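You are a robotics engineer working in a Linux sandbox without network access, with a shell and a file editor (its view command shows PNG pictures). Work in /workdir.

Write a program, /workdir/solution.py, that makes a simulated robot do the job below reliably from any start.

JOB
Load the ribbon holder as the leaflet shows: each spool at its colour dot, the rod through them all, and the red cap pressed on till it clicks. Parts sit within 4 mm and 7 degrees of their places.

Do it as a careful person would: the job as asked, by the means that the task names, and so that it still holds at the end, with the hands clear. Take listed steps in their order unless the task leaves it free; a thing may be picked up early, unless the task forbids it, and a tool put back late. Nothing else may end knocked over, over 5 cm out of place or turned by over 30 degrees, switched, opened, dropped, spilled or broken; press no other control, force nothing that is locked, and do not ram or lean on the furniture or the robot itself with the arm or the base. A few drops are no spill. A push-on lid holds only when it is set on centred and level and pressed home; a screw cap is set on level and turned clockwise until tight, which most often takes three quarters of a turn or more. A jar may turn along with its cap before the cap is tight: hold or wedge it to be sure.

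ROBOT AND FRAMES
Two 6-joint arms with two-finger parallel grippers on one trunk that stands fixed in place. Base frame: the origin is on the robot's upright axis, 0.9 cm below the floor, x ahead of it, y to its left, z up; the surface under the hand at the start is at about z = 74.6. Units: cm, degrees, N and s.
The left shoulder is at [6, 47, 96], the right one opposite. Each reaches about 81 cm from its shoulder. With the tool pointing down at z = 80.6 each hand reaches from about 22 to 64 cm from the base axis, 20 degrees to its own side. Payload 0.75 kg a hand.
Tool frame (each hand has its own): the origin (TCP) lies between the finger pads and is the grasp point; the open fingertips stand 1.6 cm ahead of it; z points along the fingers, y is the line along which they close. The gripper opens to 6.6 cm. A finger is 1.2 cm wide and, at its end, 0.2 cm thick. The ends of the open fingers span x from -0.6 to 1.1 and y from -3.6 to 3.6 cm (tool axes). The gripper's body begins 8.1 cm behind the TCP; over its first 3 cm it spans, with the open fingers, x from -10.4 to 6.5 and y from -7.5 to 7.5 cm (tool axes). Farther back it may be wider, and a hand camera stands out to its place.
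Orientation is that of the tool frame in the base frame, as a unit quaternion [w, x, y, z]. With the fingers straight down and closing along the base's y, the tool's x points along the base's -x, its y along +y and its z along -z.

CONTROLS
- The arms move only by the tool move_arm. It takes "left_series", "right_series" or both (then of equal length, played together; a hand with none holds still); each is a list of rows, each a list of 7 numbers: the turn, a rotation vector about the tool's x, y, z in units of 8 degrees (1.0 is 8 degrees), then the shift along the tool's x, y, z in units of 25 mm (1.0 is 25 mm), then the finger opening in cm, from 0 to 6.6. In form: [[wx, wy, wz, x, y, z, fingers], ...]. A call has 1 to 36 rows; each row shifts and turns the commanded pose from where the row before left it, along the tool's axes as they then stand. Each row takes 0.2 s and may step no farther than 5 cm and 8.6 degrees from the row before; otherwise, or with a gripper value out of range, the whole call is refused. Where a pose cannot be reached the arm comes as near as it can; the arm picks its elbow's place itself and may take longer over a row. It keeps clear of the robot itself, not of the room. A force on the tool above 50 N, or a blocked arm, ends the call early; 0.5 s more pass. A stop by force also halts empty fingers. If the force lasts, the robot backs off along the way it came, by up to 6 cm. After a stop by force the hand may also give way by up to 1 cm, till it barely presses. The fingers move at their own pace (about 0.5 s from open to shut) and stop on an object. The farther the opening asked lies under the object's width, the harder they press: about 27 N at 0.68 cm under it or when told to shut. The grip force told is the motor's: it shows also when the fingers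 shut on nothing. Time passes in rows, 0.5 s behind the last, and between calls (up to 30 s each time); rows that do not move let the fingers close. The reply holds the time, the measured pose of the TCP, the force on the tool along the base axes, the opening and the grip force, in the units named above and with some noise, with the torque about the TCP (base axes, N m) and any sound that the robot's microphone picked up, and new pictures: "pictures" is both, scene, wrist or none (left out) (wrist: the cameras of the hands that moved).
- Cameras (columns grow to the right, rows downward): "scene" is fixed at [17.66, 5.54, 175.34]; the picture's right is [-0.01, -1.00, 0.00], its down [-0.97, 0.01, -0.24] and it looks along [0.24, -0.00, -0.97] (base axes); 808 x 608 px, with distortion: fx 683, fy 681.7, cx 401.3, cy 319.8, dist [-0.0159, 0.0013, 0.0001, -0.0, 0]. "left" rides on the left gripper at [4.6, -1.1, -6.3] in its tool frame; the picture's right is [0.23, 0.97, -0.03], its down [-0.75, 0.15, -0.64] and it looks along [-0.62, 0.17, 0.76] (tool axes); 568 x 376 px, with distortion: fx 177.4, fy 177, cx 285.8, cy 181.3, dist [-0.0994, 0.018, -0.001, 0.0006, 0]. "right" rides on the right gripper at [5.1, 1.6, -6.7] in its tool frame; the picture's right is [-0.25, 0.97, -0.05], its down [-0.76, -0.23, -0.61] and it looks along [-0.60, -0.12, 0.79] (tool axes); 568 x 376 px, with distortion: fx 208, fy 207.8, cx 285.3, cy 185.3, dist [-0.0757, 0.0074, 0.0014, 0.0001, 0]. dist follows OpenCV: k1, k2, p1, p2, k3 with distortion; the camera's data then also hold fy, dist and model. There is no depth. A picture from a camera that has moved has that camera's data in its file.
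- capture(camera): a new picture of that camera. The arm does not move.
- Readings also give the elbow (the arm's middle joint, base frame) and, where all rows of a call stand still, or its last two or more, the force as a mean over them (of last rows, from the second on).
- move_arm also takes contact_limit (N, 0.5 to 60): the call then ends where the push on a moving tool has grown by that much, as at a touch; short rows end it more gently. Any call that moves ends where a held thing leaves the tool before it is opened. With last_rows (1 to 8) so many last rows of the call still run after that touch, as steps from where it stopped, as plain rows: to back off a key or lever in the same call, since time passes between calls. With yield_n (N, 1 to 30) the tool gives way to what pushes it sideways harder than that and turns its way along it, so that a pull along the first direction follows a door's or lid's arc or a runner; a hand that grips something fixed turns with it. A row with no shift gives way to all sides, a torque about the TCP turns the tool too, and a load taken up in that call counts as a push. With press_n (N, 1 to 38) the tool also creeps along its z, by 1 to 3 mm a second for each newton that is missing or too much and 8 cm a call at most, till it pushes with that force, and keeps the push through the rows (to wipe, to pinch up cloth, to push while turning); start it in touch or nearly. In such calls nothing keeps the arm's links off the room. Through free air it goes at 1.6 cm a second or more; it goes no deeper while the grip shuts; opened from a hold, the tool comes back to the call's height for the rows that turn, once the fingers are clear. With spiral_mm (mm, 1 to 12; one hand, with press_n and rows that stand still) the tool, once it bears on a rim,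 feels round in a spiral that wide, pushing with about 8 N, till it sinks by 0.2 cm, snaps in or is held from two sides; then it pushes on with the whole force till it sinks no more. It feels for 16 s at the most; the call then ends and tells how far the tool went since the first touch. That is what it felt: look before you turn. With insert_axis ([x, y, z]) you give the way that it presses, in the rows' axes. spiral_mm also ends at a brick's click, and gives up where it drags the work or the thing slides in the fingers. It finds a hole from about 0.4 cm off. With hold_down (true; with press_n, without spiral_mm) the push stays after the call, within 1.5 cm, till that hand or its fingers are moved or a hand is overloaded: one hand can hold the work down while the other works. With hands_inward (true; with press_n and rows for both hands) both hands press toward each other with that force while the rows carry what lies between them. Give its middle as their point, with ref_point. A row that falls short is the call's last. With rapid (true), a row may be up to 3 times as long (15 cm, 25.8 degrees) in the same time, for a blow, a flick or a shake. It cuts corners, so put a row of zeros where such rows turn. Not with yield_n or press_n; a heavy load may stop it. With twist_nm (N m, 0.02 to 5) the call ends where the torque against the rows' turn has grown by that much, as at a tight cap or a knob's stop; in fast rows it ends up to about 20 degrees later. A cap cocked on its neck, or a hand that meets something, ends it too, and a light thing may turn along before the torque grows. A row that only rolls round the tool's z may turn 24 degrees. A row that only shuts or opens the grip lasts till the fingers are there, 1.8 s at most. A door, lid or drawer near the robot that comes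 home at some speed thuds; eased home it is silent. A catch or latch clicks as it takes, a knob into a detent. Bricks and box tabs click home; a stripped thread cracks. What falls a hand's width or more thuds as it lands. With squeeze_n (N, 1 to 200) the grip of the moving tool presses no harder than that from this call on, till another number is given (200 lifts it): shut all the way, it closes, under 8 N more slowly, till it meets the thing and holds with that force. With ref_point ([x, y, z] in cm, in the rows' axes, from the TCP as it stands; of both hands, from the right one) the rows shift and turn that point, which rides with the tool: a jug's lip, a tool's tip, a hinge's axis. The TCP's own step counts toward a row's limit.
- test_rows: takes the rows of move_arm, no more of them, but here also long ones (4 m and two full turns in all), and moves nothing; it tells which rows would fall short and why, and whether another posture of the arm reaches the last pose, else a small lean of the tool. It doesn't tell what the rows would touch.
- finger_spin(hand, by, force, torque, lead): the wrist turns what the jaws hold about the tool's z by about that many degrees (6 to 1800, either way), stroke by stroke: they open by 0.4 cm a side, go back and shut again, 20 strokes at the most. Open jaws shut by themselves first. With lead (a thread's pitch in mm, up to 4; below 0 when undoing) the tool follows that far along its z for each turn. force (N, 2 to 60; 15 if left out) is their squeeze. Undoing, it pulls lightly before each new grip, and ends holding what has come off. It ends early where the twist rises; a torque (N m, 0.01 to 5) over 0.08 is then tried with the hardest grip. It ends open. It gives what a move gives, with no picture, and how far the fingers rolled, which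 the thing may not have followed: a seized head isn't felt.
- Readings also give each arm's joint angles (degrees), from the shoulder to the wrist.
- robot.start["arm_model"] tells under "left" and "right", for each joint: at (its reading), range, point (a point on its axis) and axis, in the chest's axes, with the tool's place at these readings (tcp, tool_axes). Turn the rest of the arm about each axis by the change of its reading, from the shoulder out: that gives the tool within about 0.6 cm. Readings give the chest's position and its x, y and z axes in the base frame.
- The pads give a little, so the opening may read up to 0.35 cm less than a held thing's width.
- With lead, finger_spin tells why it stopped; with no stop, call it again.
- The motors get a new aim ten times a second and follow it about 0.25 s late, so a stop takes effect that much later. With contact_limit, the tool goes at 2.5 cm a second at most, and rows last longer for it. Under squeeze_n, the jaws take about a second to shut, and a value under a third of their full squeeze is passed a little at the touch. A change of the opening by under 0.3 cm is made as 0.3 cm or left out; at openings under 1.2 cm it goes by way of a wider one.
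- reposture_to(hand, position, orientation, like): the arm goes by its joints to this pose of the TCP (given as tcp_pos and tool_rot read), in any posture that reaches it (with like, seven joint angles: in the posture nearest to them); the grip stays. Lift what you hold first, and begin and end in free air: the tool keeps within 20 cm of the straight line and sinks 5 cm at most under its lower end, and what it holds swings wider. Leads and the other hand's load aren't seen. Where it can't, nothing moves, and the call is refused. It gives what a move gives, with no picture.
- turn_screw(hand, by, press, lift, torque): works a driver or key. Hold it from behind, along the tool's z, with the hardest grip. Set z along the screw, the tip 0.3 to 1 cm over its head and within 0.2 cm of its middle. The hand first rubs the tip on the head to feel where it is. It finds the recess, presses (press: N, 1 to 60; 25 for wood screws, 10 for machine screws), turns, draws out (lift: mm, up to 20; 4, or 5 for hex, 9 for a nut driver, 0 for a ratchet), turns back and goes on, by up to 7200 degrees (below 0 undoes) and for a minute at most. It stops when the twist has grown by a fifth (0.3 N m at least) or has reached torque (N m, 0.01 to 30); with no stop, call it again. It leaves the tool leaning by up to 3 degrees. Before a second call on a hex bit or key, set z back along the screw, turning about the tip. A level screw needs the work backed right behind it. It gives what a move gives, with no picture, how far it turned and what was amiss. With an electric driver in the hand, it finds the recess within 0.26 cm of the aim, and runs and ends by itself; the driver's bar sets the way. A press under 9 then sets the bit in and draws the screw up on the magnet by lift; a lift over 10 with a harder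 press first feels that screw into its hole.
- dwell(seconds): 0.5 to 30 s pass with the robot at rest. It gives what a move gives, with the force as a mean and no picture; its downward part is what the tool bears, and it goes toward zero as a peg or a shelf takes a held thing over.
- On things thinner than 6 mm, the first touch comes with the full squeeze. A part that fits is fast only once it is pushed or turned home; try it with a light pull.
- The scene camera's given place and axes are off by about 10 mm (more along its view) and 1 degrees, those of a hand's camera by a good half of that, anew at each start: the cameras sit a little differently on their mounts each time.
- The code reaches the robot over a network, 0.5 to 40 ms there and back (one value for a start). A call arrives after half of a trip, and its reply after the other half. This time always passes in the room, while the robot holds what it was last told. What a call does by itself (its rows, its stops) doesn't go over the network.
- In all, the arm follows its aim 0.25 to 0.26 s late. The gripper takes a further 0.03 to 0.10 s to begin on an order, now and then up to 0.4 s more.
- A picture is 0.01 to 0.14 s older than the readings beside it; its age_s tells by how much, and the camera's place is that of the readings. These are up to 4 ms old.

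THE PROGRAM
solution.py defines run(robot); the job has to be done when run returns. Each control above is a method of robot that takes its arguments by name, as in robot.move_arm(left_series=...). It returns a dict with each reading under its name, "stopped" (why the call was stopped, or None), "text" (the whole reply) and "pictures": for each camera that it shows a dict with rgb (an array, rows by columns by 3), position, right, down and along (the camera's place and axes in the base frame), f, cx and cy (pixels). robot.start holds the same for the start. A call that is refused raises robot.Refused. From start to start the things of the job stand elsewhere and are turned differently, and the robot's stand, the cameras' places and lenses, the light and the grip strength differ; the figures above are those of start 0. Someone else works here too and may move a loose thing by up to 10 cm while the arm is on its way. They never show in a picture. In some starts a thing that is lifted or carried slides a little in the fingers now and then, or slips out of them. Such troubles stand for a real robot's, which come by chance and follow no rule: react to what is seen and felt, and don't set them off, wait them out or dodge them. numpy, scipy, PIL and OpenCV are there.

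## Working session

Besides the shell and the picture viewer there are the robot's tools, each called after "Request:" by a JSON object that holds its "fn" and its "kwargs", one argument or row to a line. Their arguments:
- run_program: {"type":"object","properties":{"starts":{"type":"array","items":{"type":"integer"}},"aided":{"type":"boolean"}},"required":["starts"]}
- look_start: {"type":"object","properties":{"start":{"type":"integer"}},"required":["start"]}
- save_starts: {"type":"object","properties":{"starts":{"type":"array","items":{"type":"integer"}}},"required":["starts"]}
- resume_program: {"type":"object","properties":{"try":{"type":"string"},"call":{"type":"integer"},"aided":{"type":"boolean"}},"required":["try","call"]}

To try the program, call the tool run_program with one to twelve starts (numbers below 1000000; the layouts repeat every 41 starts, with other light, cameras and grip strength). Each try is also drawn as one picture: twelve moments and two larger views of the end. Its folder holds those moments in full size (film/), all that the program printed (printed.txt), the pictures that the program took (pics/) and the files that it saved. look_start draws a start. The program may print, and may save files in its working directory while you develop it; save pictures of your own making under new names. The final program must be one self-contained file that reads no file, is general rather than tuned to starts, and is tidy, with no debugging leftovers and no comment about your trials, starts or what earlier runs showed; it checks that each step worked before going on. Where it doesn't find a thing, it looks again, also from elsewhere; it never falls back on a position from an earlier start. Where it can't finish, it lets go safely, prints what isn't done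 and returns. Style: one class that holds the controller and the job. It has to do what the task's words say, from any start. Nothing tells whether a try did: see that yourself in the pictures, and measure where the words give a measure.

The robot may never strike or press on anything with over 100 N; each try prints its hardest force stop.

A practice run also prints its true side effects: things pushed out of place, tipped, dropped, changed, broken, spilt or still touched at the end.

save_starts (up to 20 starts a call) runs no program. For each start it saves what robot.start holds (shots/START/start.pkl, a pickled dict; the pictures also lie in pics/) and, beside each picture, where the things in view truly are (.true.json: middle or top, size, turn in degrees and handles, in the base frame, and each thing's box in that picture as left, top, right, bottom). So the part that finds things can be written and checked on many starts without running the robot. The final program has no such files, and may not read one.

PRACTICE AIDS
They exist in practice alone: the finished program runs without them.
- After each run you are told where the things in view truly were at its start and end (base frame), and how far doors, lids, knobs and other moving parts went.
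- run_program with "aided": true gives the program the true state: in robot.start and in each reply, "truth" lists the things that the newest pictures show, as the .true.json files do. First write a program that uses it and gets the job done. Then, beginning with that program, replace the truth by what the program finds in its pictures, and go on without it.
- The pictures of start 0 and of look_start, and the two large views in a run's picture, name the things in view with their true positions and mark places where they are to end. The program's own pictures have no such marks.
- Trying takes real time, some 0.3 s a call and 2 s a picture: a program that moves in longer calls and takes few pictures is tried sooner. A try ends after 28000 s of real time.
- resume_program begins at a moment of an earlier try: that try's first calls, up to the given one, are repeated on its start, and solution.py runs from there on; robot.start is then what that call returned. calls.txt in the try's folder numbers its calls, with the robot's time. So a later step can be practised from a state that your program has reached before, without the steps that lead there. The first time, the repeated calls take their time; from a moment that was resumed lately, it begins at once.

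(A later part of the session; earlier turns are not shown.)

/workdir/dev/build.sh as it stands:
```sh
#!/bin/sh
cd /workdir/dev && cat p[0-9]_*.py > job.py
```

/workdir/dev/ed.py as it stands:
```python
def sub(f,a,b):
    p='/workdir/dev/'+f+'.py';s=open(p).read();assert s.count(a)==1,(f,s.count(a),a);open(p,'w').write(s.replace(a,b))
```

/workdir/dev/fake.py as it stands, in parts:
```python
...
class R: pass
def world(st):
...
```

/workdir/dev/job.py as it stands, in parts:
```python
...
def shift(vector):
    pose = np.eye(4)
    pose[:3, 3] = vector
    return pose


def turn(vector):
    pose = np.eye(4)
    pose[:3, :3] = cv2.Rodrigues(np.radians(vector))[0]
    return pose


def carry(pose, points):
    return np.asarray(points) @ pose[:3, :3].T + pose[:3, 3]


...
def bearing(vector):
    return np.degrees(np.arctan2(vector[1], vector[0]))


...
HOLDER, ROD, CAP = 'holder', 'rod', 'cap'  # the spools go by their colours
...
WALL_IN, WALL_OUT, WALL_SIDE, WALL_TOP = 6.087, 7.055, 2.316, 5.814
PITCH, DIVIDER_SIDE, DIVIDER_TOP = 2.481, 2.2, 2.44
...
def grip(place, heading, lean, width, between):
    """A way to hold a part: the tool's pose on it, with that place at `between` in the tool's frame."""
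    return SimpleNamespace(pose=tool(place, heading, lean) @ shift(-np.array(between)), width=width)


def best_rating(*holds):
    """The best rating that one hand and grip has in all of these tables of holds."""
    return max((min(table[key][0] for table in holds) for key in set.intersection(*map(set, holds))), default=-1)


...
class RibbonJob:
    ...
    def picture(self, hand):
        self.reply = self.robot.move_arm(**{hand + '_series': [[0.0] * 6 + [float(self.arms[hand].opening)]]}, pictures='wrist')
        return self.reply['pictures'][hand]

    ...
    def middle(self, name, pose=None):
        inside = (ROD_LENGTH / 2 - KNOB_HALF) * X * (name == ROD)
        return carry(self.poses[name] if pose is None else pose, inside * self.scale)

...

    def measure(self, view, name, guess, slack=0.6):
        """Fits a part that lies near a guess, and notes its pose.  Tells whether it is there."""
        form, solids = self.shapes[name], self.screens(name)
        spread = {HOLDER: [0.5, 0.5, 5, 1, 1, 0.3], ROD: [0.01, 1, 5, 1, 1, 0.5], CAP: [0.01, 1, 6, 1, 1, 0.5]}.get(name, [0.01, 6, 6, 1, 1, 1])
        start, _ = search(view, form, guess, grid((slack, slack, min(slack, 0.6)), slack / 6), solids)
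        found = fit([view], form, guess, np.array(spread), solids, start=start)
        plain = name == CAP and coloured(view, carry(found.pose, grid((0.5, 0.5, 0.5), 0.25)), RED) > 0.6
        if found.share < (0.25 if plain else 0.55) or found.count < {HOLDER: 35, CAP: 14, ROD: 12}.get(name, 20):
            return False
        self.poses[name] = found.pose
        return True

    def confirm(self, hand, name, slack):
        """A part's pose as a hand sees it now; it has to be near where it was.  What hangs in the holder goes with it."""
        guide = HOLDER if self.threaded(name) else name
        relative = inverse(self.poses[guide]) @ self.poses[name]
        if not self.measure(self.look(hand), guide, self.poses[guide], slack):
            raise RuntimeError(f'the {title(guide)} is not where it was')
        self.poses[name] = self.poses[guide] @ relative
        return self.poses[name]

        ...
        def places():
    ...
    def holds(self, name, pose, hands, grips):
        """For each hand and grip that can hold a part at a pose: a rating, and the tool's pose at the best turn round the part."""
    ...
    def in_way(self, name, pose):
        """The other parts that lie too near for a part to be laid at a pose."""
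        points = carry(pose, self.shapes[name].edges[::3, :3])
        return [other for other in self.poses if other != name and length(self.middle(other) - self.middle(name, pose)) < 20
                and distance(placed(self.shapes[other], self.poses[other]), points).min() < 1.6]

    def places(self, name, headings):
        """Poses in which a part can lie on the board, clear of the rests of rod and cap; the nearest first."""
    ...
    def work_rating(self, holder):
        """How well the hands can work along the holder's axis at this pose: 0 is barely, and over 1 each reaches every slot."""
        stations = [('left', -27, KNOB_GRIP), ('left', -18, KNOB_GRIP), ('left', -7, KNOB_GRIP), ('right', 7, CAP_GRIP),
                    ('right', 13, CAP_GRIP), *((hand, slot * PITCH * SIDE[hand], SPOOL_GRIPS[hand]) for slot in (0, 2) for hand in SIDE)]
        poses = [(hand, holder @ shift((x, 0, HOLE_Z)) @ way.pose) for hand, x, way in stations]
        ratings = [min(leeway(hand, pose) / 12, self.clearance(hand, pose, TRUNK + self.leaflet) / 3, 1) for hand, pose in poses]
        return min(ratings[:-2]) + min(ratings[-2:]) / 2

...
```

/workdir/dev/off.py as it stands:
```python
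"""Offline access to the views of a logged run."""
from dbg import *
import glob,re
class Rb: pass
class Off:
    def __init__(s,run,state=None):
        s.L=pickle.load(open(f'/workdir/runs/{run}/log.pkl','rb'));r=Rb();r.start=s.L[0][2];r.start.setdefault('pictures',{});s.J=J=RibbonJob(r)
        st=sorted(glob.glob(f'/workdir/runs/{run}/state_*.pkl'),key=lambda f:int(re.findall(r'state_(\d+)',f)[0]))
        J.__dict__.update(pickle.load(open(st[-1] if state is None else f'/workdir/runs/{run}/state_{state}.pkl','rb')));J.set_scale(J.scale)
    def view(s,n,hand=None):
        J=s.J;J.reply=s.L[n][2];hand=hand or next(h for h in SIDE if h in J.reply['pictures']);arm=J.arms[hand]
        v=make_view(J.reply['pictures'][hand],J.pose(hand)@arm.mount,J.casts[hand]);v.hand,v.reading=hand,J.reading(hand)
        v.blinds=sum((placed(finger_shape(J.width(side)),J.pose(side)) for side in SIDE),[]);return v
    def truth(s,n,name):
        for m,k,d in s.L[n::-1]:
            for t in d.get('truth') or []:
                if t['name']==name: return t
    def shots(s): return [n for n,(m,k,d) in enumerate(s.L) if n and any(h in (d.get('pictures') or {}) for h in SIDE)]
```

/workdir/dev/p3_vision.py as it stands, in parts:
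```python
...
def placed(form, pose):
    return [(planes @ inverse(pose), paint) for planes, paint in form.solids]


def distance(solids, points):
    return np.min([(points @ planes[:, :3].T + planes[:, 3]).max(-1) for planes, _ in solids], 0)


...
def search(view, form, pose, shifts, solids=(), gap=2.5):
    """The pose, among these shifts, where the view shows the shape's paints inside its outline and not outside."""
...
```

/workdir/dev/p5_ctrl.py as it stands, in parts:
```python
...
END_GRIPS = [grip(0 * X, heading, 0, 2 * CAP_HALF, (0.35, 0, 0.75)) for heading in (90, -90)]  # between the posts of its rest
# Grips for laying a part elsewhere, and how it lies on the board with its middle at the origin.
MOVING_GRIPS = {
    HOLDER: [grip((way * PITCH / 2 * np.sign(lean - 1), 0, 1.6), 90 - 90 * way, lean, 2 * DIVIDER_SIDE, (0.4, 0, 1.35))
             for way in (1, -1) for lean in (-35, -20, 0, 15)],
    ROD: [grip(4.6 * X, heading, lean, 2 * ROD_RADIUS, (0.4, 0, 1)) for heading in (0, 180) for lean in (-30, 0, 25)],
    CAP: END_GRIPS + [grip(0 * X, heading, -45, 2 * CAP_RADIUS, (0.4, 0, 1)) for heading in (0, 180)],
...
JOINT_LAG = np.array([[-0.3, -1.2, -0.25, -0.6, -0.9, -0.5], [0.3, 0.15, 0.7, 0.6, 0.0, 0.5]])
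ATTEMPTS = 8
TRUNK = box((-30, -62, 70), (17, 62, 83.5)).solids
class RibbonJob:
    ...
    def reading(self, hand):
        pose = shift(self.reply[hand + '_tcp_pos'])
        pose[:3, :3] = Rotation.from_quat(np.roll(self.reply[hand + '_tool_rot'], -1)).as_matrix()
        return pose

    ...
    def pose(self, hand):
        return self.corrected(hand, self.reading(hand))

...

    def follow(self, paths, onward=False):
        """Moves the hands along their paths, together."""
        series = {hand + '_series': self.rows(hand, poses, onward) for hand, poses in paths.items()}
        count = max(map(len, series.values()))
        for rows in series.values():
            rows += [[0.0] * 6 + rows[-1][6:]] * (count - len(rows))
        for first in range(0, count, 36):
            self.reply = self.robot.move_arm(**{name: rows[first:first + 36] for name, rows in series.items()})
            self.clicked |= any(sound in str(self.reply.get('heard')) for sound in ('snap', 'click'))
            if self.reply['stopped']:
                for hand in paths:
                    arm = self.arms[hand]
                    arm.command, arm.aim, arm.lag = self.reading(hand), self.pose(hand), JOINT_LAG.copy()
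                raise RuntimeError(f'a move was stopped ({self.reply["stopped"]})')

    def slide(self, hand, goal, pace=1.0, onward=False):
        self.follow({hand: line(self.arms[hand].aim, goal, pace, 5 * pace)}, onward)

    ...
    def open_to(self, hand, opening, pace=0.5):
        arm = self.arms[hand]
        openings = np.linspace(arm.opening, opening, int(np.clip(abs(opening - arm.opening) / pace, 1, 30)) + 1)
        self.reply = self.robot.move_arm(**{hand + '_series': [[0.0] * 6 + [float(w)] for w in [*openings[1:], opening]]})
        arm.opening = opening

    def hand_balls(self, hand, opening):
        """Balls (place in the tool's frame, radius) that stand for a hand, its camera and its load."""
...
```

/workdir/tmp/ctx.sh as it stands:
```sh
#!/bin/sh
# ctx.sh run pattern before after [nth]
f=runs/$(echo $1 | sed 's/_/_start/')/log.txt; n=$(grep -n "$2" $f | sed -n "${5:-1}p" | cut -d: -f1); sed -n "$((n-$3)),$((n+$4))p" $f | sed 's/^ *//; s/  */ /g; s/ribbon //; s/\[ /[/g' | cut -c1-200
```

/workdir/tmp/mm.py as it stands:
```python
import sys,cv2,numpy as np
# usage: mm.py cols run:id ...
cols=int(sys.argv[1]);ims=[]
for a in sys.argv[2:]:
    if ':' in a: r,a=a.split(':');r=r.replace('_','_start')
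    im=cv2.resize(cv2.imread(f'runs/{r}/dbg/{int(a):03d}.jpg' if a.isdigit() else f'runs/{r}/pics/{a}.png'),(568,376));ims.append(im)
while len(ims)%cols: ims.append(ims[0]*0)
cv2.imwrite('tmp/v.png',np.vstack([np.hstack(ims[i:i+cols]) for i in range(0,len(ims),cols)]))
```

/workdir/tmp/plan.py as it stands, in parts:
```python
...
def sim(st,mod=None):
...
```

```bash
cd /workdir && cat tmp/plan.py dev/fake.py; sed -n '/^def tool/,$p' dev/p1_geom.py; cat > tmp/moves.py <<'E'
import re,glob,numpy as np
for f in sorted(glob.glob('runs/*/log.txt')):
    held=set()
    for l in open(f):
        m=re.search(r'pick\((\w+),(\w+)',l)
        if m: held.add({'0':'red','1':'green','2':'blue','3':'yellow','4':'black'}.get(m[2],m[2]))
        m=re.search(r'~\[(\d+)\] (.*?) (\[.*?\]) -> (\[.*?\]) (.*)',l)
        if m:
            n='cap' if 'cap' in m[2] else m[2].replace('ribbon','').split()[0]
            a,b=np.array(eval(m[3])),np.array(eval(m[4]))
            if n not in held and np.linalg.norm(a-b)>1: print(f[5:-8],m[1],n,a,b,np.linalg.norm(a-b).round(1),m[5])
E
python3 tmp/moves.py
```

```text
import sys,time;sys.path.insert(0,'dev')
from fake import *
def sim(st,mod=None):
    J=world(st);out=[]
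    if mod: mod(J)
    J.find=lambda n:None
    def pick(hand,name,way,hold):
        a=J.arms[hand];a.load,a.grip=name,inverse(way.pose);out.append(f'{hand[0]}:{str(name)[0]}({leeway(hand,hold):.0f},{J.clearance(hand,hold,J.solids(name),min(way.width+1.6,6.6)):.1f})')
    def put(hand,hold):
        a=J.arms[hand];J.poses[a.load]=hold@a.grip;a.load=None;out.append(f'>({leeway(hand,hold):.0f})')
    J.pick,J.put_down=pick,put;t=time.time()
    try:
        for k in range(5):
            if not J.set_holder(): break
        out.append(f'[H {J.work_rating(J.poses["holder"]):.1f} {bearing(J.poses["holder"][:3,0]):.0f}]')
        for c in (J.order[k] for k in (0,4,2,1,3)):
            if c not in J.poses: continue
            hands=J.seat_rolls(c)
            h=J.fetch(c,hands,list(SPOOL_GRIPS.values()));J.arms[h].load=None;J.poses[c]=J.seat(c)
        J.fetch('rod',['left'],[KNOB_GRIP]);J.arms['left'].load=None;J.poses['rod']=J.seat(ROD)
        J.lay_ready(CAP,['right'],[CAP_GRIP],END_GRIPS);out.append(str(carry(inverse(J.board),J.middle(CAP))[:2]))
        J.fetch('cap',['right'],[CAP_GRIP])
    except RuntimeError as e: out.append('FAIL '+str(e))
    print(st,f'{time.time()-t:.0f}s',' '.join(out),flush=True)
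if __name__=='__main__':
    for st in map(int,sys.argv[1:]):
        sim(st)
        def flip(J):
            J.order=(4,3,2,1,0);J.poses[CAP]=J.poses[CAP]@turn(180*Z);m=J.middle(ROD);J.poses[ROD]=shift(m)@turn(180*Z)@shift(-m)@J.poses[ROD]
        sim(st,flip)
from dbg import *
class R: pass
def world(st):
    r=R();r.start=start(st);J=RibbonJob(r);T=truth(st)
    for h in SIDE: J.arms[h].mount=inverse(J.reading(h))@camera_pose(r.start['pictures'][h])
    b=T['blue project board'];sx=b['size'][0]/70/1.0175;sr=b['size'][1]/32/.992
    J.order=(0,1,2,3,4);J.set_scale(np.array([sx,sr,sr]))
    H=T['ribbon holder'];z=H['foot_top_z'][0]
    J.board=shift([*b['centre'][:2],z])@turn(b['yaw']*Z)
    J.poses['holder']=shift([*H['centre'][:2],z])@turn(H['yaw']*Z)
    for c,n in COLOURS.items():
        t=T.get(n+' ribbon spool')
        if t: J.poses[c]=aimed(np.array(t['centre']),Z,X)
    t=T.get('ribbon rod')
    if t: J.poses['rod']=shift(t['centre'])@turn((t['yaw']-90)*Z)@shift((KNOB_HALF-ROD_LENGTH/2)*sx*X)
    else: J.poses['rod']=J.board@shift([-16.8*sx,-10.2*sr,2.1])@shift((KNOB_HALF-ROD_LENGTH/2)*sx*X)
    t=T.get('rod end cap')
    if t: J.poses['cap']=shift(t['centre'])@turn((t['yaw']-90)*Z)
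    else: J.poses['cap']=J.board@shift([8.1*sx,-10.75*sr,1.62])
    J.leaflet=placed(LEAFLET,J.board)
    for n in J.poses:
        pl=J.leaflet[0][0];g=pl@J.poses[n][:,3];pl[g.argmax(),3]+=max(0,4.2-g.max())
    return J
def tool(place, heading, lean, roll=0):
    """A hand's pose.  A lean over 0 points the fingers toward the heading, with the camera's side down."""
    return shift(place) @ turn(heading * Z) @ turn(roll * X) @ turn((180 - lean) * Y)


def grid(reach, spacing):
    return np.array(list(product(*[np.arange(-round(r / spacing), round(r / spacing) + 1) * spacing for r in reach])))


# ---------------------------------------------------------------- arms

SIDE = {'left': 1, 'right': -1}
UPPER_ARM, FOREARM, HAND, CRANK = 30.585, 30.0, 19.98, 11.23
JOINT_LOW = np.array([-168, -98, 22, -168, 14, -168])
JOINT_HIGH = np.array([168, 68, 170, 168, 120, 168])
OPEN = 6.6


def shoulder(hand):
    return np.array([6.0, 47.0 * SIDE[hand], 96.0])


def pose_of_joints(hand, joints):
    side = -SIDE[hand]
    elbow = shift(shoulder(hand)) @ turn(side * joints[0] * Z) @ turn((joints[1] + CRANK) * Y) @ shift(UPPER_ARM * Z)
    wrist = elbow @ turn((joints[2] - CRANK - 90) * Y) @ shift(FOREARM * X)
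    wrist = wrist @ turn(side * joints[3] * X) @ turn(joints[4] * Y) @ turn(side * joints[5] * X)
    return wrist @ shift(HAND * X) @ turn(90 * Y)


def joints_of_pose(hand, pose):
    """The joint angles for a pose of the hand.  Beyond the arm's reach the elbow comes out nearly straight."""
    wrist = carry(pose, -HAND * Z) - shoulder(hand)
    span = min(length(wrist), UPPER_ARM + FOREARM - 0.2)
    inner = np.degrees(np.arccos((UPPER_ARM ** 2 + FOREARM ** 2 - span ** 2) / (2 * UPPER_ARM * FOREARM)))
    slope = angle(wrist, Z) - np.degrees(np.arccos((UPPER_ARM ** 2 + span ** 2 - FOREARM ** 2) / (2 * UPPER_ARM * span)))
    rest = turn((inner - slope - 90) * Y) @ turn(-bearing(wrist) * Z) @ pose @ turn(-90 * Y)
    side = -SIDE[hand]
    return np.array([side * bearing(wrist), slope - CRANK, 180 - inner + CRANK,
                     side * bearing([-rest[2, 0], rest[1, 0]]), angle(rest[:3, 0], X),
                     side * bearing([rest[0, 2], rest[0, 1]])])


def leeway(hand, pose):
    """By how many degrees the joints stay inside their ranges at this pose."""
    joints = joints_of_pose(hand, pose)
    return min((joints - JOINT_LOW).min(), (JOINT_HIGH - joints).min())


008_start0 27 holder [44.4 -7.3 78.1] [ 50.9 -13.5  78.1] 9.0 yaw 96.0 tilt 0
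008_start13 10 holder [46.8 -1.4 83.4] [41.9  6.6 83.4] 9.4 yaw -84.0 tilt 0
008_start27 433 holder [45.4  1.8 79.8] [37.   8.9 78.9] 11.0 yaw -88.0 tilt 0
009_start19 28 holder [ 44.7 -15.4  78.3] [ 53.  -16.6  78.3] 8.4 yaw 65.0 tilt 0
012_start2 424 holder [51.6 -0.5 78.7] [50.7 -1.7 78.7] 1.5 yaw -82.0 tilt 0
012_start2 425 holder [50.7 -1.7 78.7] [51.5 -3.1 78.7] 1.6 yaw -82.0 tilt 0
012_start2 427 holder [51.5 -3.1 78.7] [51.7 -4.3 79.3] 1.4 yaw -82.0 tilt 5
012_start2 429 holder [51.7 -4.4 79.3] [52.  -1.2 79.1] 3.2 yaw -83.0 tilt 4
012_start2 486 holder [52.1 -0.6 78.7] [51.2 -2.  78.7] 1.7 yaw -83.0 tilt 0
012_start2 487 holder [51.2 -2.  78.7] [51.8 -3.3 78.7] 1.4 yaw -82.0 tilt 0
012_start2 489 holder [51.8 -3.3 78.7] [52.3 -5.  79.2] 1.8 yaw -83.0 tilt 5
012_start2 491 holder [52.3 -5.  79.3] [52.6 -1.3 79.1] 3.7 yaw -83.0 tilt 4
012_start2 550 holder [52.9 -0.8 78.7] [52.  -2.1 78.7] 1.6 yaw -83.0 tilt 0
012_start2 551 holder [52.  -2.1 78.7] [52.6 -3.5 78.7] 1.5 yaw -83.0 tilt 0
012_start2 553 holder [52.6 -3.5 78.7] [52.8 -5.  79.1] 1.6 yaw -83.0 tilt 4
012_start2 555 holder [52.8 -5.  79.1] [53.  -1.5 79.3] 3.5 yaw -83.0 tilt 5
012_start2 615 holder [53.2 -0.8 78.7] [52.2 -2.1 78.7] 1.6 yaw -82.0 tilt 0
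012_start2 616 holder [52.2 -2.1 78.7] [52.8 -3.5 78.7] 1.5 yaw -82.0 tilt 0
012_start2 618 holder [52.8 -3.5 78.7] [53.3 -5.2 79.1] 1.8 yaw -83.0 tilt 4
012_start2 620 holder [53.3 -5.2 79.2] [53.6 -1.5 79.1] 3.7 yaw -83.0 tilt 3
012_start2 679 holder [53.7 -0.8 78.7] [52.9 -2.  78.7] 1.4 yaw -82.0 tilt 0
012_start2 680 holder [52.9 -2.  78.7] [53.7 -3.5 78.7] 1.7 yaw -82.0 tilt 0
012_start2 682 holder [53.7 -3.5 78.7] [53.9 -5.2 79.1] 1.8 yaw -83.0 tilt 4
012_start2 684 holder [53.9 -5.2 79.2] [54.  -1.7 79.2] 3.5 yaw -82.0 tilt 5
012_start2 744 holder [54.1 -0.7 78.7] [53.1 -2.1 78.7] 1.7 yaw -83.0 tilt 0
012_start2 745 holder [53.1 -2.1 78.7] [53.9 -3.7 78.7] 1.8 yaw -82.0 tilt 0
012_start2 747 holder [53.9 -3.7 78.7] [54.4 -5.3 79.1] 1.7 yaw -83.0 tilt 3
012_start2 749 holder [54.4 -5.3 79.1] [54.6 -1.8 79.2] 3.5 yaw -83.0 tilt 4
012_start9 28 holder [51.8 -8.6 73.2] [58.3 -7.1 73.2] 6.7 yaw -84.0 tilt 0
```

```bash
cd /workdir && cat > tmp/mc.py <<'E'
import sys,time;sys.path.insert(0,'dev')
from fake import *
A=MOVING_GRIPS[HOLDER]
B=[grip((way*PITCH/2*np.sign(lean-1),0,1.6),90-90*way,lean,2*DIVIDER_SIDE,(0.4,0,1.35)) for way in(1,-1) for lean in(-45,)]
C=[grip((end*(WALL_IN+WALL_OUT)/2,0,4.9),heading,lean,WALL_OUT-WALL_IN,(0.3,0,0.3)) for end in(1,-1) for heading in(90,-90) for lean in(-48,-25,25,40)]
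n=0
for st in range(40):
    J=world(st);H=J.poses[HOLDER].copy()
    for a in range(0,360,45):
        P=shift(turn(a*Z)[:3,0]*9)@H
        if abs(carry(inverse(J.board),P[:3,3])[1])>14: continue
        pts=carry(P,J.shapes[HOLDER].edges[::3,:3])
        if any(distance(placed(J.shapes[o],J.poses[o]),pts).min()<0.3 for o in J.poses if o!=HOLDER): continue
        J.poses[HOLDER]=P;n+=1
        r=[best_rating(J.holds(HOLDER,P,SIDE,g)) for g in(A,B,C)]
        if r[0]<0.3: print(st,a,P[:3,3].round(0),round(bearing(P[:3,0])),np.round(r,2),round(J.work_rating(P),1))
print(n)
E
OMP_NUM_THREADS=1 python3 tmp/mc.py
```

```text
2 0 [60. -1. 76.] -84 [-1.   -1.    1.44] -1.0
2 315 [57. -7. 76.] -84 [-1.   -1.    1.73] -1.0
3 0 [58. -2. 69.] 101 [-1.   -1.    1.28] -1.6
3 45 [55.  4. 69.] 101 [-1.    0.24  1.58] -1.6
5 45 [57. -7. 70.] 161 [-1.   -1.    1.64] -3.9
5 90 [50. -4. 70.] 161 [-1.   -1.    1.72] -3.8
6 0 [60. -2. 81.] -173 [-1.    1.07  1.46] -4.0
6 45 [57.  4. 81.] -173 [-1.    1.3   1.73] -3.8
7 0 [52. -4. 78.] 135 [-1.   -1.    1.71] -2.7
9 45 [58. -2. 70.] -84 [-1.   -1.    1.42] -1.6
17 0 [54. -3. 72.] -41 [-1.   -1.    1.58] -1.4
17 45 [51.  3. 72.] -41 [-1.   -1.    1.57] -1.4
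22 0 [55. -6. 72.] -87 [-1.   -1.    1.69] -1.4
22 45 [53.  0. 72.] -87 [-1.   -0.16  1.6 ] -0.3
23 0 [60.  0. 74.] -102 [-1.   -1.    1.38] -1.2
25 45 [56. -1. 74.] 12 [-1.    0.86  1.46] -3.9
27 0 [55.  2. 76.] -91 [-1.    0.25  1.67] -0.2
29 315 [54.  2. 75.] 8 [-1.    0.39  1.68] -3.9
30 315 [57. -1. 74.] -69 [-1.   -0.06  1.53] -1.8
31 0 [56. -2. 79.] 100 [-1.    0.47  1.69] -0.6
36 0 [60.  3. 78.] -178 [-1.   -1.    1.48] -3.7
37 0 [55.  4. 70.] 176 [0.2  0.3  1.59] -4.7
39 315 [51. -3. 69.] -74 [-1.    0.37  1.5 ] -0.7
198
```

```bash
cd /workdir && sh tmp/ctx.sh 012_2 RAISED 9 1 1; echo; sh tmp/ctx.sh 012_17 RAISED 9 1 1; echo; sh tmp/ctx.sh 012_17 RAISED 32 22 2;
```

```text
[70] find(0)
[70] look_at(left,[49.64 4.16 78.11],20)
[70] travel(left,[51.12 7.89 89.35]) ..72 miss [-0.03 -0.04 -0.13] [0.32 -0.4 -0.05] F [-9.0, 7.0, 0.0]
fit 56 c73 red spool 39 0.83 at [49.52 4. 79.51] ax -84.0/1.9 d [0. -1.69 0.3 0.15 -0.14 -0.52] err [-0.68 -0.4 -0.09] true yaw 6.0 tilt 90
find -> .
[73] fetch(0,.,.)
[73] pick(left,0,.,[49.39 5.18 79.68])
[73] travel(left,[48.94 9.54 83.78]) ..74 miss [0.05 -0.15 0.13] [-0.42 0.21 0.52] F [1.9, -1.2, 3.0]
fit 57 c75 red spool 18 0.47 at [49.74 3.98 80.08] ax -83.9/2.3 d [0. -0.43 0.15 0.06 0.22 0.57] err [-0.46 -0.42 0.48] true yaw 6.0 tilt 90
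RAISED the red spool is not where it was in pick
Trouble: the red spool is not where it was.

[183] look_at(left,[45.98 37.62 73.95],20)
[183] travel(left,[46.46 42.44 85.76]) ..184 miss [-0.71 -0.06 -0.47] [-1.46 0.32 0.45] F [-6.4, -2.1, 1.7]
fit 99 c185 yellow spool 159 0.99 at [46.03 37.56 72.12] ax -97.2/89.3 d [0. -0.03 -0.3 0.03 0.06 0.05] err [-1.17 0.96 -0.48] true yaw -36.0 tilt 0
find -> .
[185] fetch(3,.,.)
[185] pick(left,3,.,[45.95 37.75 73.31])
[185] travel(left,[44.49 41.69 77.6 ]) ..186 miss [0.3 -0.22 0.15] [-0.59 -0.16 -0.59] F [-5.1, -1.4, 4.5]
~[187] yellow spool [47.2, 36.8, 72.6] -> [46.0, 41.8, 72.6] yaw -36.0 tilt 0
fit 100 c187 yellow spool 15 0.11 at [46.04 37.52 72.72] ax -52.2/85.4 d [0. 3.73 1.7 0.59 0. -0.05] err [0.04 -4.28 0.12] true yaw -36.0 tilt 0
RAISED the yellow spool is not where it was in pick
Trouble: the yellow spool is not where it was.

[217] look_at(left,[28.44 2.99 73.95],20)
[217] travel(left,[30.15 7.51 85.76]) ..218 miss [0.2 0.12 -0.03] [1.02 -0.19 -0.07] F [-4.5, 5.1, 0.9]
fit 116 c219 rod 126 0.84 at [23.38 8.33 73.88] ax -46.6/0.0 d [0. -0.34 -0.06 0.18 0.01 0.18] err [-0.73 0.35 -0.31] true yaw 43.0 tilt 90
find -> .
[219] fetch(rod,['left'],.)
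[219] lay_ready(rod,['left'],.)
[219] relocate(rod,.,.,None)
[219] pick(right,rod,.,[27.12 4.38 74.55])
[219] travel(right,[29.18 2.2 79.75]) ..221 miss [-0.07 0.27 -0.1 ] [-0.75 -0.06 -0.3 ] F [-1.1, 0.1, 3.2]
fit 117 c222 rod 128 0.86 at [23.22 8.28 73.81] ax -46.4/-0.5 d [-0. 0.56 0.2 -0.07 -0.15 -0.07] err [-0.87 0.32 -0.46] true yaw 43.0 tilt 90
[222] slide(right,[28.56 2.68 78.3 ]) ..223 miss [0.52 -0.01 0.08] [-0.37 -0.32 0.04] F [-5.4, -7.4, 2.2]
[223] settle(right,[28.03 3.23 77.01],[0.53 -0.55 1.29],0.15) ..225 miss [0.12 0.02 0.07] [-0.29 -0.08 0.09] F [-5.3, -8.3, 2.7]
fit 118 c226 rod 126 0.85 at [23.28 8.23 73.9 ] ax -46.6/-1.1 d [0. 0.57 -0.22 0.07 0.01 0.08] err [-0.83 0.25 -0.45] true yaw 43.0 tilt 90
[226] slide(right,[27.57 3.7 75.74],0.50) ..227 miss [0.12 0.11 0.1 ] [-0.34 0.19 -0.06] F [-2.5, -4.2, 3.7]
[227] slide(right,[27.03 4.27 74.46],0.50) ..228 miss [0.17 -0.11 0.02] [-0.22 0.24 0.06] F [-5.3, -8.5, 3.4]
[228] open_to(right,0,0.40) -> 0.7
[229] put_down(right,[52.95 -6.01 73.44])
~[230] rod [29.4, 2.6, 74.2] -> [29.1, 1.9, 76.8] yaw 37.0 tilt 89
[229] slide(right,[27.03 4.27 77.46]) ..230 miss [-0.16 -0.57 -0.54] [1.2 -0.77 -0.13] F [6.6, 9.4, -6.2]
~[231] rod [29.1, 1.9, 76.8] -> [53.8, -8.8, 75.3] yaw 7.0 tilt 91
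[230] travel(right,[52.95 -6.01 75.44]) ..231 miss [0.19 -0.23 0.05] [0.39 0.36 0.77] F [-11.1, -6.5, 4.3]
~[232] rod [53.8, -8.8, 75.3] -> [53.8, -8.6, 73.1] yaw 7.0 tilt 91
[231] slide(right,[52.95 -6.01 73.19],0.40) ..232 miss [0.12 -0.09 0.09] [-0.31 0.31 0.03] F [-8.5, -5.8, 4.1]
[232] relax(right)
[233] release(right)
[233] open_to(right,2.30,0.31) -> 2.34
[234] slide(right,[53.06 -7.18 77.97]) ..235 miss [0.03 -0.04 -0.44] [0.09 -0.27 -0.03] F [11.7, 7.1, -5.8]
[235] find(rod)
[235] look_at(right,[53.23 -8.08 73.95],20)
[235] travel(right,[54.98 -12.28 84.89]) ..236 miss [0.08 -0.42 -0.36] [-0.01 -0.19 0.17] F [13.7, 6.5, -2.9]
fit 119 c237 rod 126 0.85 at [53.52 -0.3 72.59] ax -91.2/-2.8 d [0. 0.22 -0.88 -0.23 0.25 -0.34] err [-0.64 0.66 -0.68] true yaw 13.0 tilt 93
find -> .
RAISED the rod cannot be gripped in fetch
Trouble: the rod cannot be gripped.
[237] work()
[237] missing()
[237] find(holder)
[237] look_at(left,[36. 12.3 73.95],20)
[237] travel(left,[37.71 16.83 85.76]) ..239 miss [-0.04 -0.35 0.05] [-0.24 0.87 -0.7 ] F [-5.6, 3.9, 1.4]
fit 120 c240 holder 116 0.91 at [35.97 12.31 71.78] ax -89.6/0.4 d [0.12 -0.02 0.24 -0.01 -0.03 -0.04] err [-0.83 0.61 -0.33] true yaw -90.0 tilt 0
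find -> .
missing -> ['rod', 'cap']
[240] insert_rod()
[240] find(rod)
[240] look_at(right,[53.36 -7.84 73.95],20)
[240] travel(right,[55.12 -12.04 84.89]) ..242 miss [0.04 0.59 0.62] [-0.72 0.81 0.24] F [-11.7, -6.8, 0.8]
fit 121 c243 rod 129 0.87 at [53.5 -0.3 72.54] ax -91.2/-2.8 d [0. 0.01 -0.03 -0. -0.02 -0.05] err [-0.66 0.67 -0.73] true yaw 13.0 tilt 93
find -> .
[243] fetch(rod,['left'],.)
[243] lay_ready(rod,['left'],.)
[243] relocate(rod,.,.,None)
[243] pick(right,rod,.,[53.38 -5.77 72.94])
[243] travel(right,[53.31 -9.02 77.99]) ..244 miss [-0.2 0.22 -0.07] [0.59 -0.09 -0.57] F [-8.4, -3.9, 4.0]
fit 122 c245 rod 144 0.97 at [53.44 -0.37 72.66] ax -91.1/-2.9 d [0. 0.09 0.13 0.07 -0.05 0.12] err [-0.7 0.59 -0.62] true yaw 13.0 tilt 93
[245] slide(right,[53.29 -8.29 76.83]) ..246 miss [0.42 -0.17 0.04] [-0.47 0.09 0.34] F [-12.1, -6.3, 3.4]
```

```bash
cd /workdir && sh tmp/ctx.sh 012_4 RAISED 16 34 1; OMP_NUM_THREADS=1 timeout 500 python3 tmp/seated.py 2>&1 | tail -5; cat tmp/seated.py
```

```text
[210] travel(left,[24.97 18. 84.88]) ..212 miss [0.2 0.03 0.14] [0.72 0.47 -0.57] F [2.6, -0.1, 2.3]
fit 112 c213 rod 127 0.85 at [24.73 6.22 74.25] ax 91.8/-0.1 d [0. 0.03 -0.05 0.09 -0.09 0.11] err [-0.32 -0.15 0.14] true yaw -178.0 tilt 90
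find -> .
[213] fetch(rod,['left'],.)
[213] lay_ready(rod,['left'],.)
[213] relocate(rod,.,.,None)
[213] pick(left,rod,.,[24.77 10.43 75.23])
[213] travel(left,[25.81 10.47 81.14]) ..215 miss [0.22 0.02 -0.01] [-0.8 0.22 0.34] F [1.3, -1.5, 3.0]
fit 113 c216 rod 104 0.90 at [24.84 6.73 74.83] ax 92.0/0.2 d [0. -0.24 0.26 0.5 -0.03 0.6 ] err [-0.23 0.35 0.76] true yaw -178.0 tilt 90
[216] slide(left,[25.65 10.94 80.27]) ..217 miss [-0.06 -0.08 -0.05] [0.14 -0.2 0.15] F [1.0, -1.6, 3.0]
[217] settle(left,[25.39 10.93 78.79],[0.26 0. 1.48],0.15) ..218 miss [-0.03 -0.03 0.1 ] [0.01 -0.28 -0.33] F [2.3, -1.0, 3.7]
fit 114 c219 rod 100 0.88 at [24.86 6.96 75.01] ax 91.9/0.3 d [-0. -0.15 -0.14 0.23 0.01 0.18] err [-0.19 0.58 0.96] true yaw -178.0 tilt 90
[219] slide(left,[25.16 11.15 77.5 ],0.50) ..220 miss [0.1 -0.09 -0.14] [0.04 0.2 -0.03] F [1.1, -1.1, 2.2]
[220] slide(left,[24.9 11.15 76.02],0.50) ..221 miss [0.05 -0.08 -0.07] [-0.02 0.24 -0.02] F [1.1, -2.0, 2.4]
[222] !! stopped in row 5 (left hand): the held thing left the tool; the commanded pose is now the measured one {'stopped in row 5 (left hand)': 'the held thing left the tool; the commanded pose is no
[221] open_to(left,0,0.40) -> 0.0
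RAISED the fingers did not get the rod in pick
Trouble: the fingers did not get the rod.
[222] work()
[222] release(left)
[222] open_to(left,1.60,0.31) -> 1.61
[223] slide(left,[25.24 11.15 80.99]) ..224 miss [0.58 0.16 0.48] [-0.66 0.29 0.25] F [-1.0, 0.3, -5.8]
[224] missing()
[224] find(holder)
[224] look_at(right,[37.14 -5.45 74.39],20)
[224] travel(right,[39.45 -9.43 85.72]) ..226 miss [0.48 0.39 0.37] [-0.75 1.24 0.59] F [-6.7, -6.6, 1.0]
fit 115 c227 holder 115 0.85 at [37.14 -5.48 72.18] ax -90.6/-0.1 d [-0.06 0.01 0.07 0.03 0.01 -0.01] err [-0.26 -0.08 0.17] true yaw -91.0 tilt 0
find -> .
missing -> ['rod', 'cap']
[227] insert_rod()
[227] find(rod)
[227] look_at(left,[24.61 14.68 74.39],20)
[227] travel(left,[25.19 18.83 84.88]) ..229 miss [0.23 -0.49 0.4 ] [0.7 1.13 -0.05] F [2.9, 0.5, 2.6]
fit 116 c230 rod 128 0.86 at [24.83 6.25 74.25] ax 92.0/0.0 d [-0. 0.35 0.05 -0.7 -0.08 -0.76] err [-0.34 -0.12 0.15] true yaw -178.0 tilt 90
find -> .
[230] fetch(rod,['left'],.)
[230] lay_ready(rod,['left'],.)
[230] relocate(rod,.,.,None)
[230] pick(left,rod,.,[24.83 11.26 75.23])
[230] travel(left,[25.87 11.29 81.14]) ..231 miss [0.45 0.54 0.08] [0.76 -1.14 -0.41] F [-1.5, 2.1, 1.3]
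fit 117 c232 rod 129 0.87 at [24.81 6.18 74.09] ax 91.9/0.4 d [0. -0.35 -0.02 -0.08 -0. -0.16] err [-0.35 -0.2 0.04] true yaw -178.0 tilt 90
[232] slide(left,[25.6 11.17 79.54]) ..233 miss [0.18 -0.06 0.18] [0.12 0.18 -0.91] F [-0.3, 0.9, 2.3]
[233] settle(left,[25.34 11.17 78.06],[0.26 -0. 1.48],0.15) ..235 miss [0.06 0.08 -0.03] [-0.05 -0.17 0.03] F [0.9, -0.4, 3.1]
fit 118 c236 rod 122 0.82 at [24.88 6.17 74.3 ] ax 92.0/-0.2 d [0. 0.61 -0. -0. -0.03 0.22] err [-0.29 -0.2 0.17] true yaw -178.0 tilt 90
[236] slide(left,[25.14 11.2 76.74],0.50) ..237 miss [0.13 0.02 -0.02] [0.07 -0.09 0.25] F [1.4, -1.0, 3.8]
[237] slide(left,[24.88 11.18 75.27],0.50) ..238 miss [0.11 -0.07 0.05] [0.11 0.05 0.11] F [1.7, -1.2, 3.9]
[238] open_to(left,0,0.40) -> 0.7
[239] put_down(left,[31.85 16.37 74.24])
~[240] rod [24.8, 14.0, 74.1] -> [25.0, 14.3, 77.2] yaw -179.0 tilt 90
[239] slide(left,[24.88 11.18 78.27]) ..240 miss [0.08 0.25 -0.05] [0.45 -0.82 0.25] F [0.9, 0.8, -4.9]
~[241] rod [25.0, 14.3, 77.2] -> [32.6, 13.3, 81.3] yaw 39.0 tilt 92
import sys;sys.path.insert(0,'dev')
from off import *
ims=[];R={}
for run in sys.argv[1:]:
    run=run.split('/')[-1];O=Off(run);J=O.J
    for a in J.arms.values(): a.load=None
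    T=open(f'runs/{run}/log.txt').read().split('\n')
    for i,l in enumerate(T):
        if 'missing ->' not in l or 'missing -> []' in l: continue
        h=next(x for x in T[i::-1] if re.search(r'fit \d+ c\d+ holder',x))
        n=int(re.search(r' c(\d+) ',h)[1]);p=np.array(re.search(r'at \[(.*?)\]',h)[1].split(),float);b=float(re.search(r'ax (.*?)/',h)[1])
        v=O.view(n);J.poses={HOLDER:shift(p)@turn(b*Z)};H=O.truth(n,'ribbon holder');hs={}
        for c in COLOURS:
            t=O.truth(n,COLOURS[c]+' ribbon spool');hs[c]=h=t['centre'][2]-H['foot_top_z'][0]
            if h>3: J.poses[c]=J.seat(c)
        J.measure(v,HOLDER,J.poses[HOLDER]);show=''
        for c,h in hs.items():
            s=search(v,J.shapes[c],J.seat(c),grid((.2,.3,0),.1),J.screens(c))[1];tex=checks_shown(v,J.seat(c))
            R.setdefault((COLOURS[c],'out' if h<3 else 'in' if h<4.3 else 'perch'),[]).append((s,tex))
            if 3<h<4.3 and (s<.2 or tex<.19): print(run,n,COLOURS[c],round(s,2),round(tex,2),len(outline(v,J.shapes[c],J.seat(c),J.screens(c))[0]));ims.append(draw(v,[(J.shapes[c],J.seat(c))],J.screens(c),k=4,text=run))
for k in sorted(R): a=np.array(R[k]);print(k,len(a),'min',a.min(0),'max',a.max(0))
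if ims: sheet(ims[:6],3)
```

```bash
cd /workdir && rm -f tmp/v.png && python3 tmp/mm.py 2 012_4:112 113 114 118; grep -h "!! stopped" runs/*/log.txt | cut -c1-110
```

```text
  [428] !! stopped in row 2 (right hand): the arm was blocked; the commanded pose is now the measured one {'st
  [289] !! stopped in row 3 (left hand): the force on the tool passed its limit at 50 N (the readings are from
  [324] !! stopped in row 3 (left hand): the force on the tool passed its limit at 50 N (the readings are from
  [55] !! stopped in row 4 (right hand): the held thing left the tool; the commanded pose is now the measured 
  [53] !! stopped in row 14 (right hand): the held thing left the tool; the commanded pose is now the measured
  [222] !! stopped in row 5 (left hand): the held thing left the tool; the commanded pose is now the measured 
```

View /workdir/tmp/v.png

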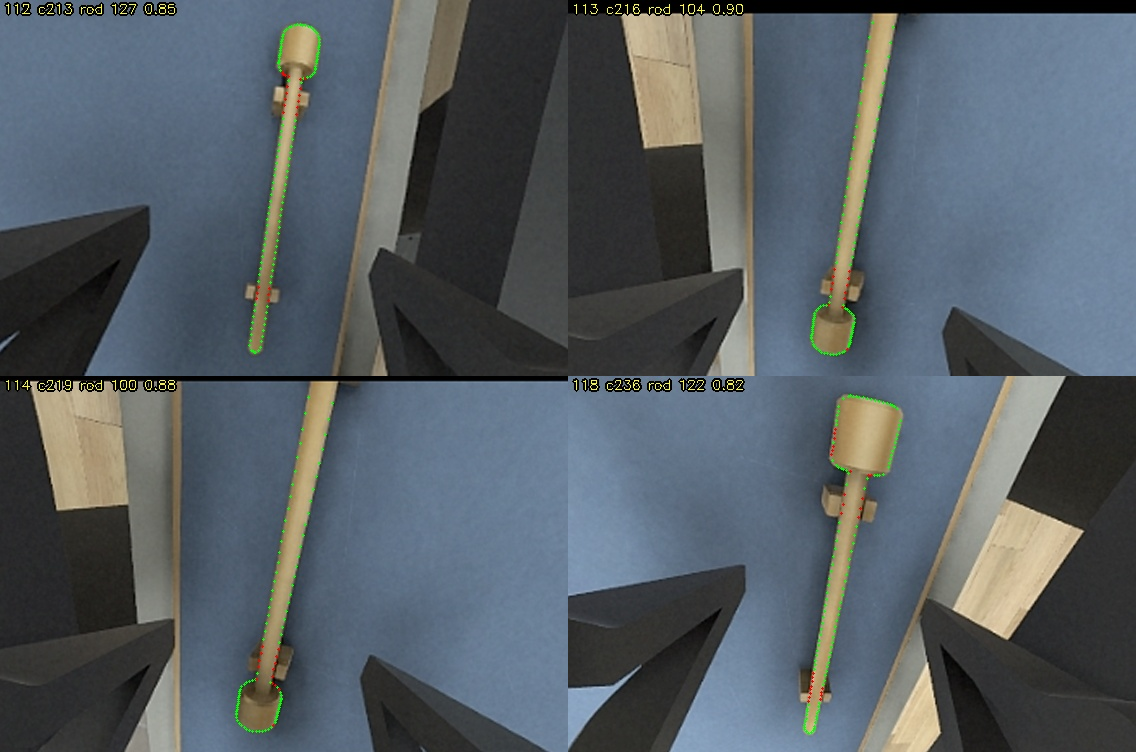

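```bash
cd /workdir && cat > tmp/e.py <<'E'
import sys; sys.path.insert(0,'/workdir/dev')
from ed import sub
sub('p5_ctrl','''    HOLDER: [grip((way * PITCH / 2 * np.sign(lean - 1), 0, 1.6), 90 - 90 * way, lean, 2 * DIVIDER_SIDE, (0.4, 0, 1.35))
             for way in (1, -1) for lean in (-35, -20, 0, 15)],
''','''    HOLDER: DIVIDER_GRIPS + WALL_GRIPS,
''')
sub('p5_ctrl','''# Grips for laying''','''DIVIDER_GRIPS = [grip((way * PITCH / 2 * np.sign(lean - 1), 0, 1.6), 90 - 90 * way, lean, 2 * DIVIDER_SIDE, (0.4, 0, 1.35))
                 for way, lean in product((1, -1), (-35, -20, 0, 15))]
WALL_GRIPS = [grip((end * (WALL_IN + WALL_OUT) / 2, 0, 4.8), heading, lean, WALL_OUT - WALL_IN, (0.3, 0, 0.3))
              for end, heading, lean in product((1, -1), (90, -90), (-48, -25, 15))]
# Grips for laying''')
s=open('/workdir/dev/p5_ctrl.py').read()
a=s.index('    def follow(self');b=s.index('    def slide(self')
s=s[:a]+'''    def play(self, series, **options):
        """Plays rows of one hand or both, listening for the cap's click."""
        self.reply = self.robot.move_arm(**{hand + '_series': rows for hand, rows in series.items()}, **options)
        self.clicked |= any(sound in str(self.reply.get('heard')) for sound in ('snap', 'click'))
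        if self.reply['stopped']:
            for hand in series:
                arm = self.arms[hand]
                arm.command, arm.aim, arm.lag = self.reading(hand), self.pose(hand), JOINT_LAG.copy()
            raise RuntimeError(self.reply['stopped'])

    def follow(self, paths, onward=False):
        """Moves the hands along their paths, together."""
        series = {hand: self.rows(hand, poses, onward) for hand, poses in paths.items()}
        count = max(map(len, series.values()))
        for hand, rows in series.items():
            rows += [still(self.arms[hand].opening)] * (count - len(rows))
        for first in range(0, count, 36):
            self.play({hand: rows[first:first + 36] for hand, rows in series.items()})

'''+s[b:]
open('/workdir/dev/p5_ctrl.py','w').write(s)
sub('p5_ctrl','''        self.reply = self.robot.move_arm(**{hand + '_series': [[0.0] * 6 + [float(w)] for w in [*openings[1:], opening]]})
        arm.opening = opening
''','''        arm.opening = opening
        self.play({hand: list(map(still, [*openings[1:], opening]))})
''')
sub('p6_look','''        self.reply = self.robot.move_arm(**{hand + '_series': [[0.0] * 6 + [float(self.arms[hand].opening)]]}, pictures='wrist')
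''','''        self.play({hand: [still(self.arms[hand].opening)]}, pictures='wrist')
''')
sub('p1_geom','''def leeway(hand, pose):''','''def still(opening):
    """A row that leaves the hand where it is."""
    return [0.0] * 6 + [float(opening)]


def leeway(hand, pose):''')
sub('p6_look','''guess, slack=0.6):
        """Fits a part that lies near a guess, and notes its pose.  Tells whether it is there."""''','''guess, slack=0.6, rise=0.5):
        """Fits a part that lies near a guess, and notes its pose.  Tells whether it is there.

        `rise` is how far the rod's height may be off: a view that misses one of its ends tells little of that.
        """''')
sub('p6_look','ROD: [0.01, 1, 5, 1, 1, 0.5]','ROD: [0.01, 1, 5, 1, 1, rise]')
sub('p6_look','self.poses[guide], slack):','self.poses[guide], slack, 0.1):')
sub('p5_ctrl','ATTEMPTS = 8','ATTEMPTS = 12')
E
python3 tmp/e.py && sh dev/build.sh; cat > tmp/mc2.py <<'E'
import sys,time;sys.path.insert(0,'dev');sys.path.insert(0,'tmp')
from plan import *
for st,a in [(2,0),(2,315),(3,0),(5,45),(5,90),(6,0),(7,0),(9,45),(17,0),(22,0),(23,0),(29,315),(36,0),(37,0),(39,315)][int(sys.argv[1])::2]:
    def mod(J): J.poses[HOLDER]=shift(turn(a*Z)[:3,0]*9)@J.poses[HOLDER]
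    sim(st,mod)
E
export OMP_NUM_THREADS=1; timeout 550 python3 tmp/mc2.py 0 > tmp/a0.txt & timeout 550 python3 tmp/mc2.py 1 > tmp/a1.txt; wait; cat tmp/a0.txt tmp/a1.txt | cut -c1-260
```

```text
2 1s r:h(12,3.0) >(22) [H 1.3 -90] r:0(31,3.1) r:4(22,3.7) l:2(25,2.9) l:1(25,5.7) r:3(32,10.3) l:r(27,3.6) r:c(24,2.9) >(27) [15. -9.] r:c(22,2.6)
3 23s r:h(9,1.6) >(7) r:h(7,1.9) >(10) [H 0.6 -90] l:0(10,2.9) r:4(5,3.2) l:2(19,5.6) r:1(22,3.2) r:3(19,7.8) l:r(17,3.4) r:c(22,2.9) >(22) [15. -9.] r:c(21,9.9)
5 2s r:h(18,4.8) >(18) r:h(7,2.4) >(9) [H 1.3 -90] l:0(10,2.5) r:4(6,2.4) l:2(19,7.1) r:1(16,15.1) r:3(22,4.5) l:r(18,3.1) r:c(27,3.6) >(20) [ 1.5 -9. ] r:c(14,0.9)
7 1s FAIL the holder is out of reach
17 1s r:h(6,5.0) >(11) [H 1.0 -90] r:0(7,3.9) r:4(15,3.2) l:2(13,3.4) r:1(22,4.9) l:3(26,2.5) r:r(15,1.9) >(8) l:r(15,0.1) r:c(25,11.9) >(21) [ 1.5 -9. ] r:c(19,10.7)
23 1s l:h(10,-0.6) >(23) [H 1.5 -90] r:0(21,3.9) r:4(27,5.3) l:2(9,1.5) l:1(24,4.8) r:3(29,6.3) l:r(16,1.7) >(17) l:r(26,2.5) r:c(29,2.4) >(30) [15. -9.] r:c(21,10.0)
36 2s r:3(20,2.9) >(24) l:h(14,-1.7) >(5) [H 1.5 -90] r:0(12,1.1) r:4(24,3.6) l:2(30,5.8) l:1(23,3.5) r:3(24,3.0) l:r(24,3.7) r:c(29,2.5) >(32) [15. -9.] r:c(22,4.0)
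39 1s r:h(14,1.1) >(21) [H 1.4 -90] r:0(14,3.6) r:4(10,1.2) r:2(23,5.8) l:1(22,7.0) l:3(14,2.4) l:r(18,3.2) r:c(25,2.9) >(24) [15. -9.] r:c(16,7.1)
2 1s r:h(19,6.0) >(21) [H 1.3 -90] r:0(31,3.1) r:4(22,3.7) l:2(25,2.9) l:1(25,5.7) r:3(32,10.3) l:r(27,3.6) r:c(24,2.9) >(27) [15. -9.] r:c(22,2.6)
5 2s r:h(12,-0.5) >(15) r:h(6,1.1) >(9) [H 1.3 -90] l:0(10,2.5) r:4(6,2.4) l:2(19,7.1) r:1(16,15.1) r:3(22,4.5) l:r(18,3.1) r:c(27,3.6) >(20) [ 1.5 -9. ] r:c(14,0.9)
6 2s l:h(12,-2.7) >(10) r:h(14,1.9) >(19) [H 1.5 -90] r:0(30,4.5) r:4(33,3.5) l:2(32,6.9) r:1(32,11.0) l:3(30,6.4) l:r(20,6.4) r:c(38,3.8) >(41) [15. -9.] r:c(28,9.4)
9 1s r:h(10,1.2) >(14) [H 0.2 -90] r:0(18,8.6) r:4(25,2.0) l:2(2,1.5) r:1(4,3.1) l:3(15,7.2) l:r(24,3.1) r:c(19,3.0) >(24) [15. -9.] r:c(22,5.7)
22 1s r:h(17,4.3) >(23) [H 1.5 -90] r:0(22,10.8) r:4(27,4.1) l:2(25,6.1) r:1(16,1.4) l:3(16,3.8) l:r(21,3.2) r:c(26,3.2) >(28) [15. -9.] r:c(17,5.4)
29 2s r:h(11,-0.5) >(8) l:h(8,1.4) >(25) [H 1.5 -90] r:0(11,1.4) l:4(21,2.6) l:2(32,6.5) r:1(30,2.8) r:3(25,9.2) l:r(10,1.9) l:c(7,5.4) >(18) [ 1.5 -9. ] r:c(14,1.0)
37 2s l:h(11,-4.6) >(10) l:h(12,2.2) >(21) [H 1.5 -90] r:0(13,1.0) r:4(23,7.0) l:2(24,2.5) r:1(24,2.0) l:3(23,3.3) l:r(20,1.9) r:c(21,4.9) >(24) [15. -9.] r:c(11,2.1)
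```

```bash
cd /workdir && cat > tmp/mc3.py <<'E'
import sys,time;sys.path.insert(0,'dev');sys.path.insert(0,'tmp')
from plan import *
J=world(7);J.poses[HOLDER]=shift(9*X)@J.poses[HOLDER];g=MOVING_GRIPS[HOLDER]
print(J.board[:3,3],bearing(J.board[:3,0]),{n:J.middle(n)[:2].round() for n in J.poses})
goal=max(J.places(HOLDER,[-90]),key=lambda pose:J.work_rating(pose)-0.3*len(J.in_way(HOLDER,pose)))
print(goal[:3,3],J.work_rating(goal),J.in_way(HOLDER,goal))
f=lambda H:{(k[0][0],k[1]):round(float(v[0]),1) for k,v in H.items()}
here=J.holds(HOLDER,J.poses[HOLDER],SIDE,g);last=J.holds(HOLDER,goal,SIDE,g);print(f(here));print(f(last));print(best_rating(here,last))
for st in (9,3):
  J=world(st);P=J.places(HOLDER,[-90]);R=[J.work_rating(p) for p in P]
  print(st,J.board[:3,3],bearing(J.board[:3,0]))
  for i in np.argsort(R)[::-1][:8]: print(P[i][:3,3],round(R[i],2),J.in_way(HOLDER,P[i]))
E
OMP_NUM_THREADS=1 python3 tmp/mc3.py; grep -n "RESTS\b" -A2 dev/p2_shapes.py
```

```text
[45.9 -2.5 78.2] -84.0 {'holder': array([52., -4.]), 0: array([47., 28.]), 1: array([ 54., -23.]), 2: array([ 35., -24.]), 3: array([ 45., -30.]), 4: array([49., 22.]), 'rod': array([34., 14.]), 'cap': array([ 36., -12.])}
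[47.23 -0.85 78.2 ] 1.5 []
{}
{('l', 4): 1.6, ('l', 5): 1.5, ('l', 16): 1.8, ('l', 17): 1.4, ('l', 18): 1.8, ('r', 0): 1.6, ('r', 1): 1.6, ('r', 10): 1.8, ('r', 11): 1.6, ('r', 12): 1.9, ('r', 17): 0.5}
-1
9 [53.7 -2.1 70.3] -90.0
[50.7 -0.6 70.3] 0.23 []
[50.7  0.9 70.3] 0.17 []
[50.7 -2.1 70.3] -0.11 []
[50.7  2.4 70.3] -0.19 []
[52.2 -0.6 70.3] -0.22 []
[52.2  0.9 70.3] -0.31 []
[50.7 -3.6 70.3] -0.54 []
[50.7  3.9 70.3] -0.58 []
3 [51.6 -4.1 69. ] -87.0
[48.37  0.24 69.  ] 0.6 []
[48.45 -1.26 69.  ] 0.41 []
[48.29  1.73 69.  ] 0.36 []
[49.87  0.32 69.  ] 0.27 []
[48.53 -2.76 69.  ] 0.11 []
[48.21  3.23 69.  ] 0.08 []
[49.95 -1.18 69.  ] 0.08 []
[49.79  1.81 69.  ] -0.01 []
120:RESTS = joined(box((-25, -12.5, -1), (-8.5, -8, 9)), box((6.5, -13.5, -1), (9.7, -8, 9)))
121-
122-
```

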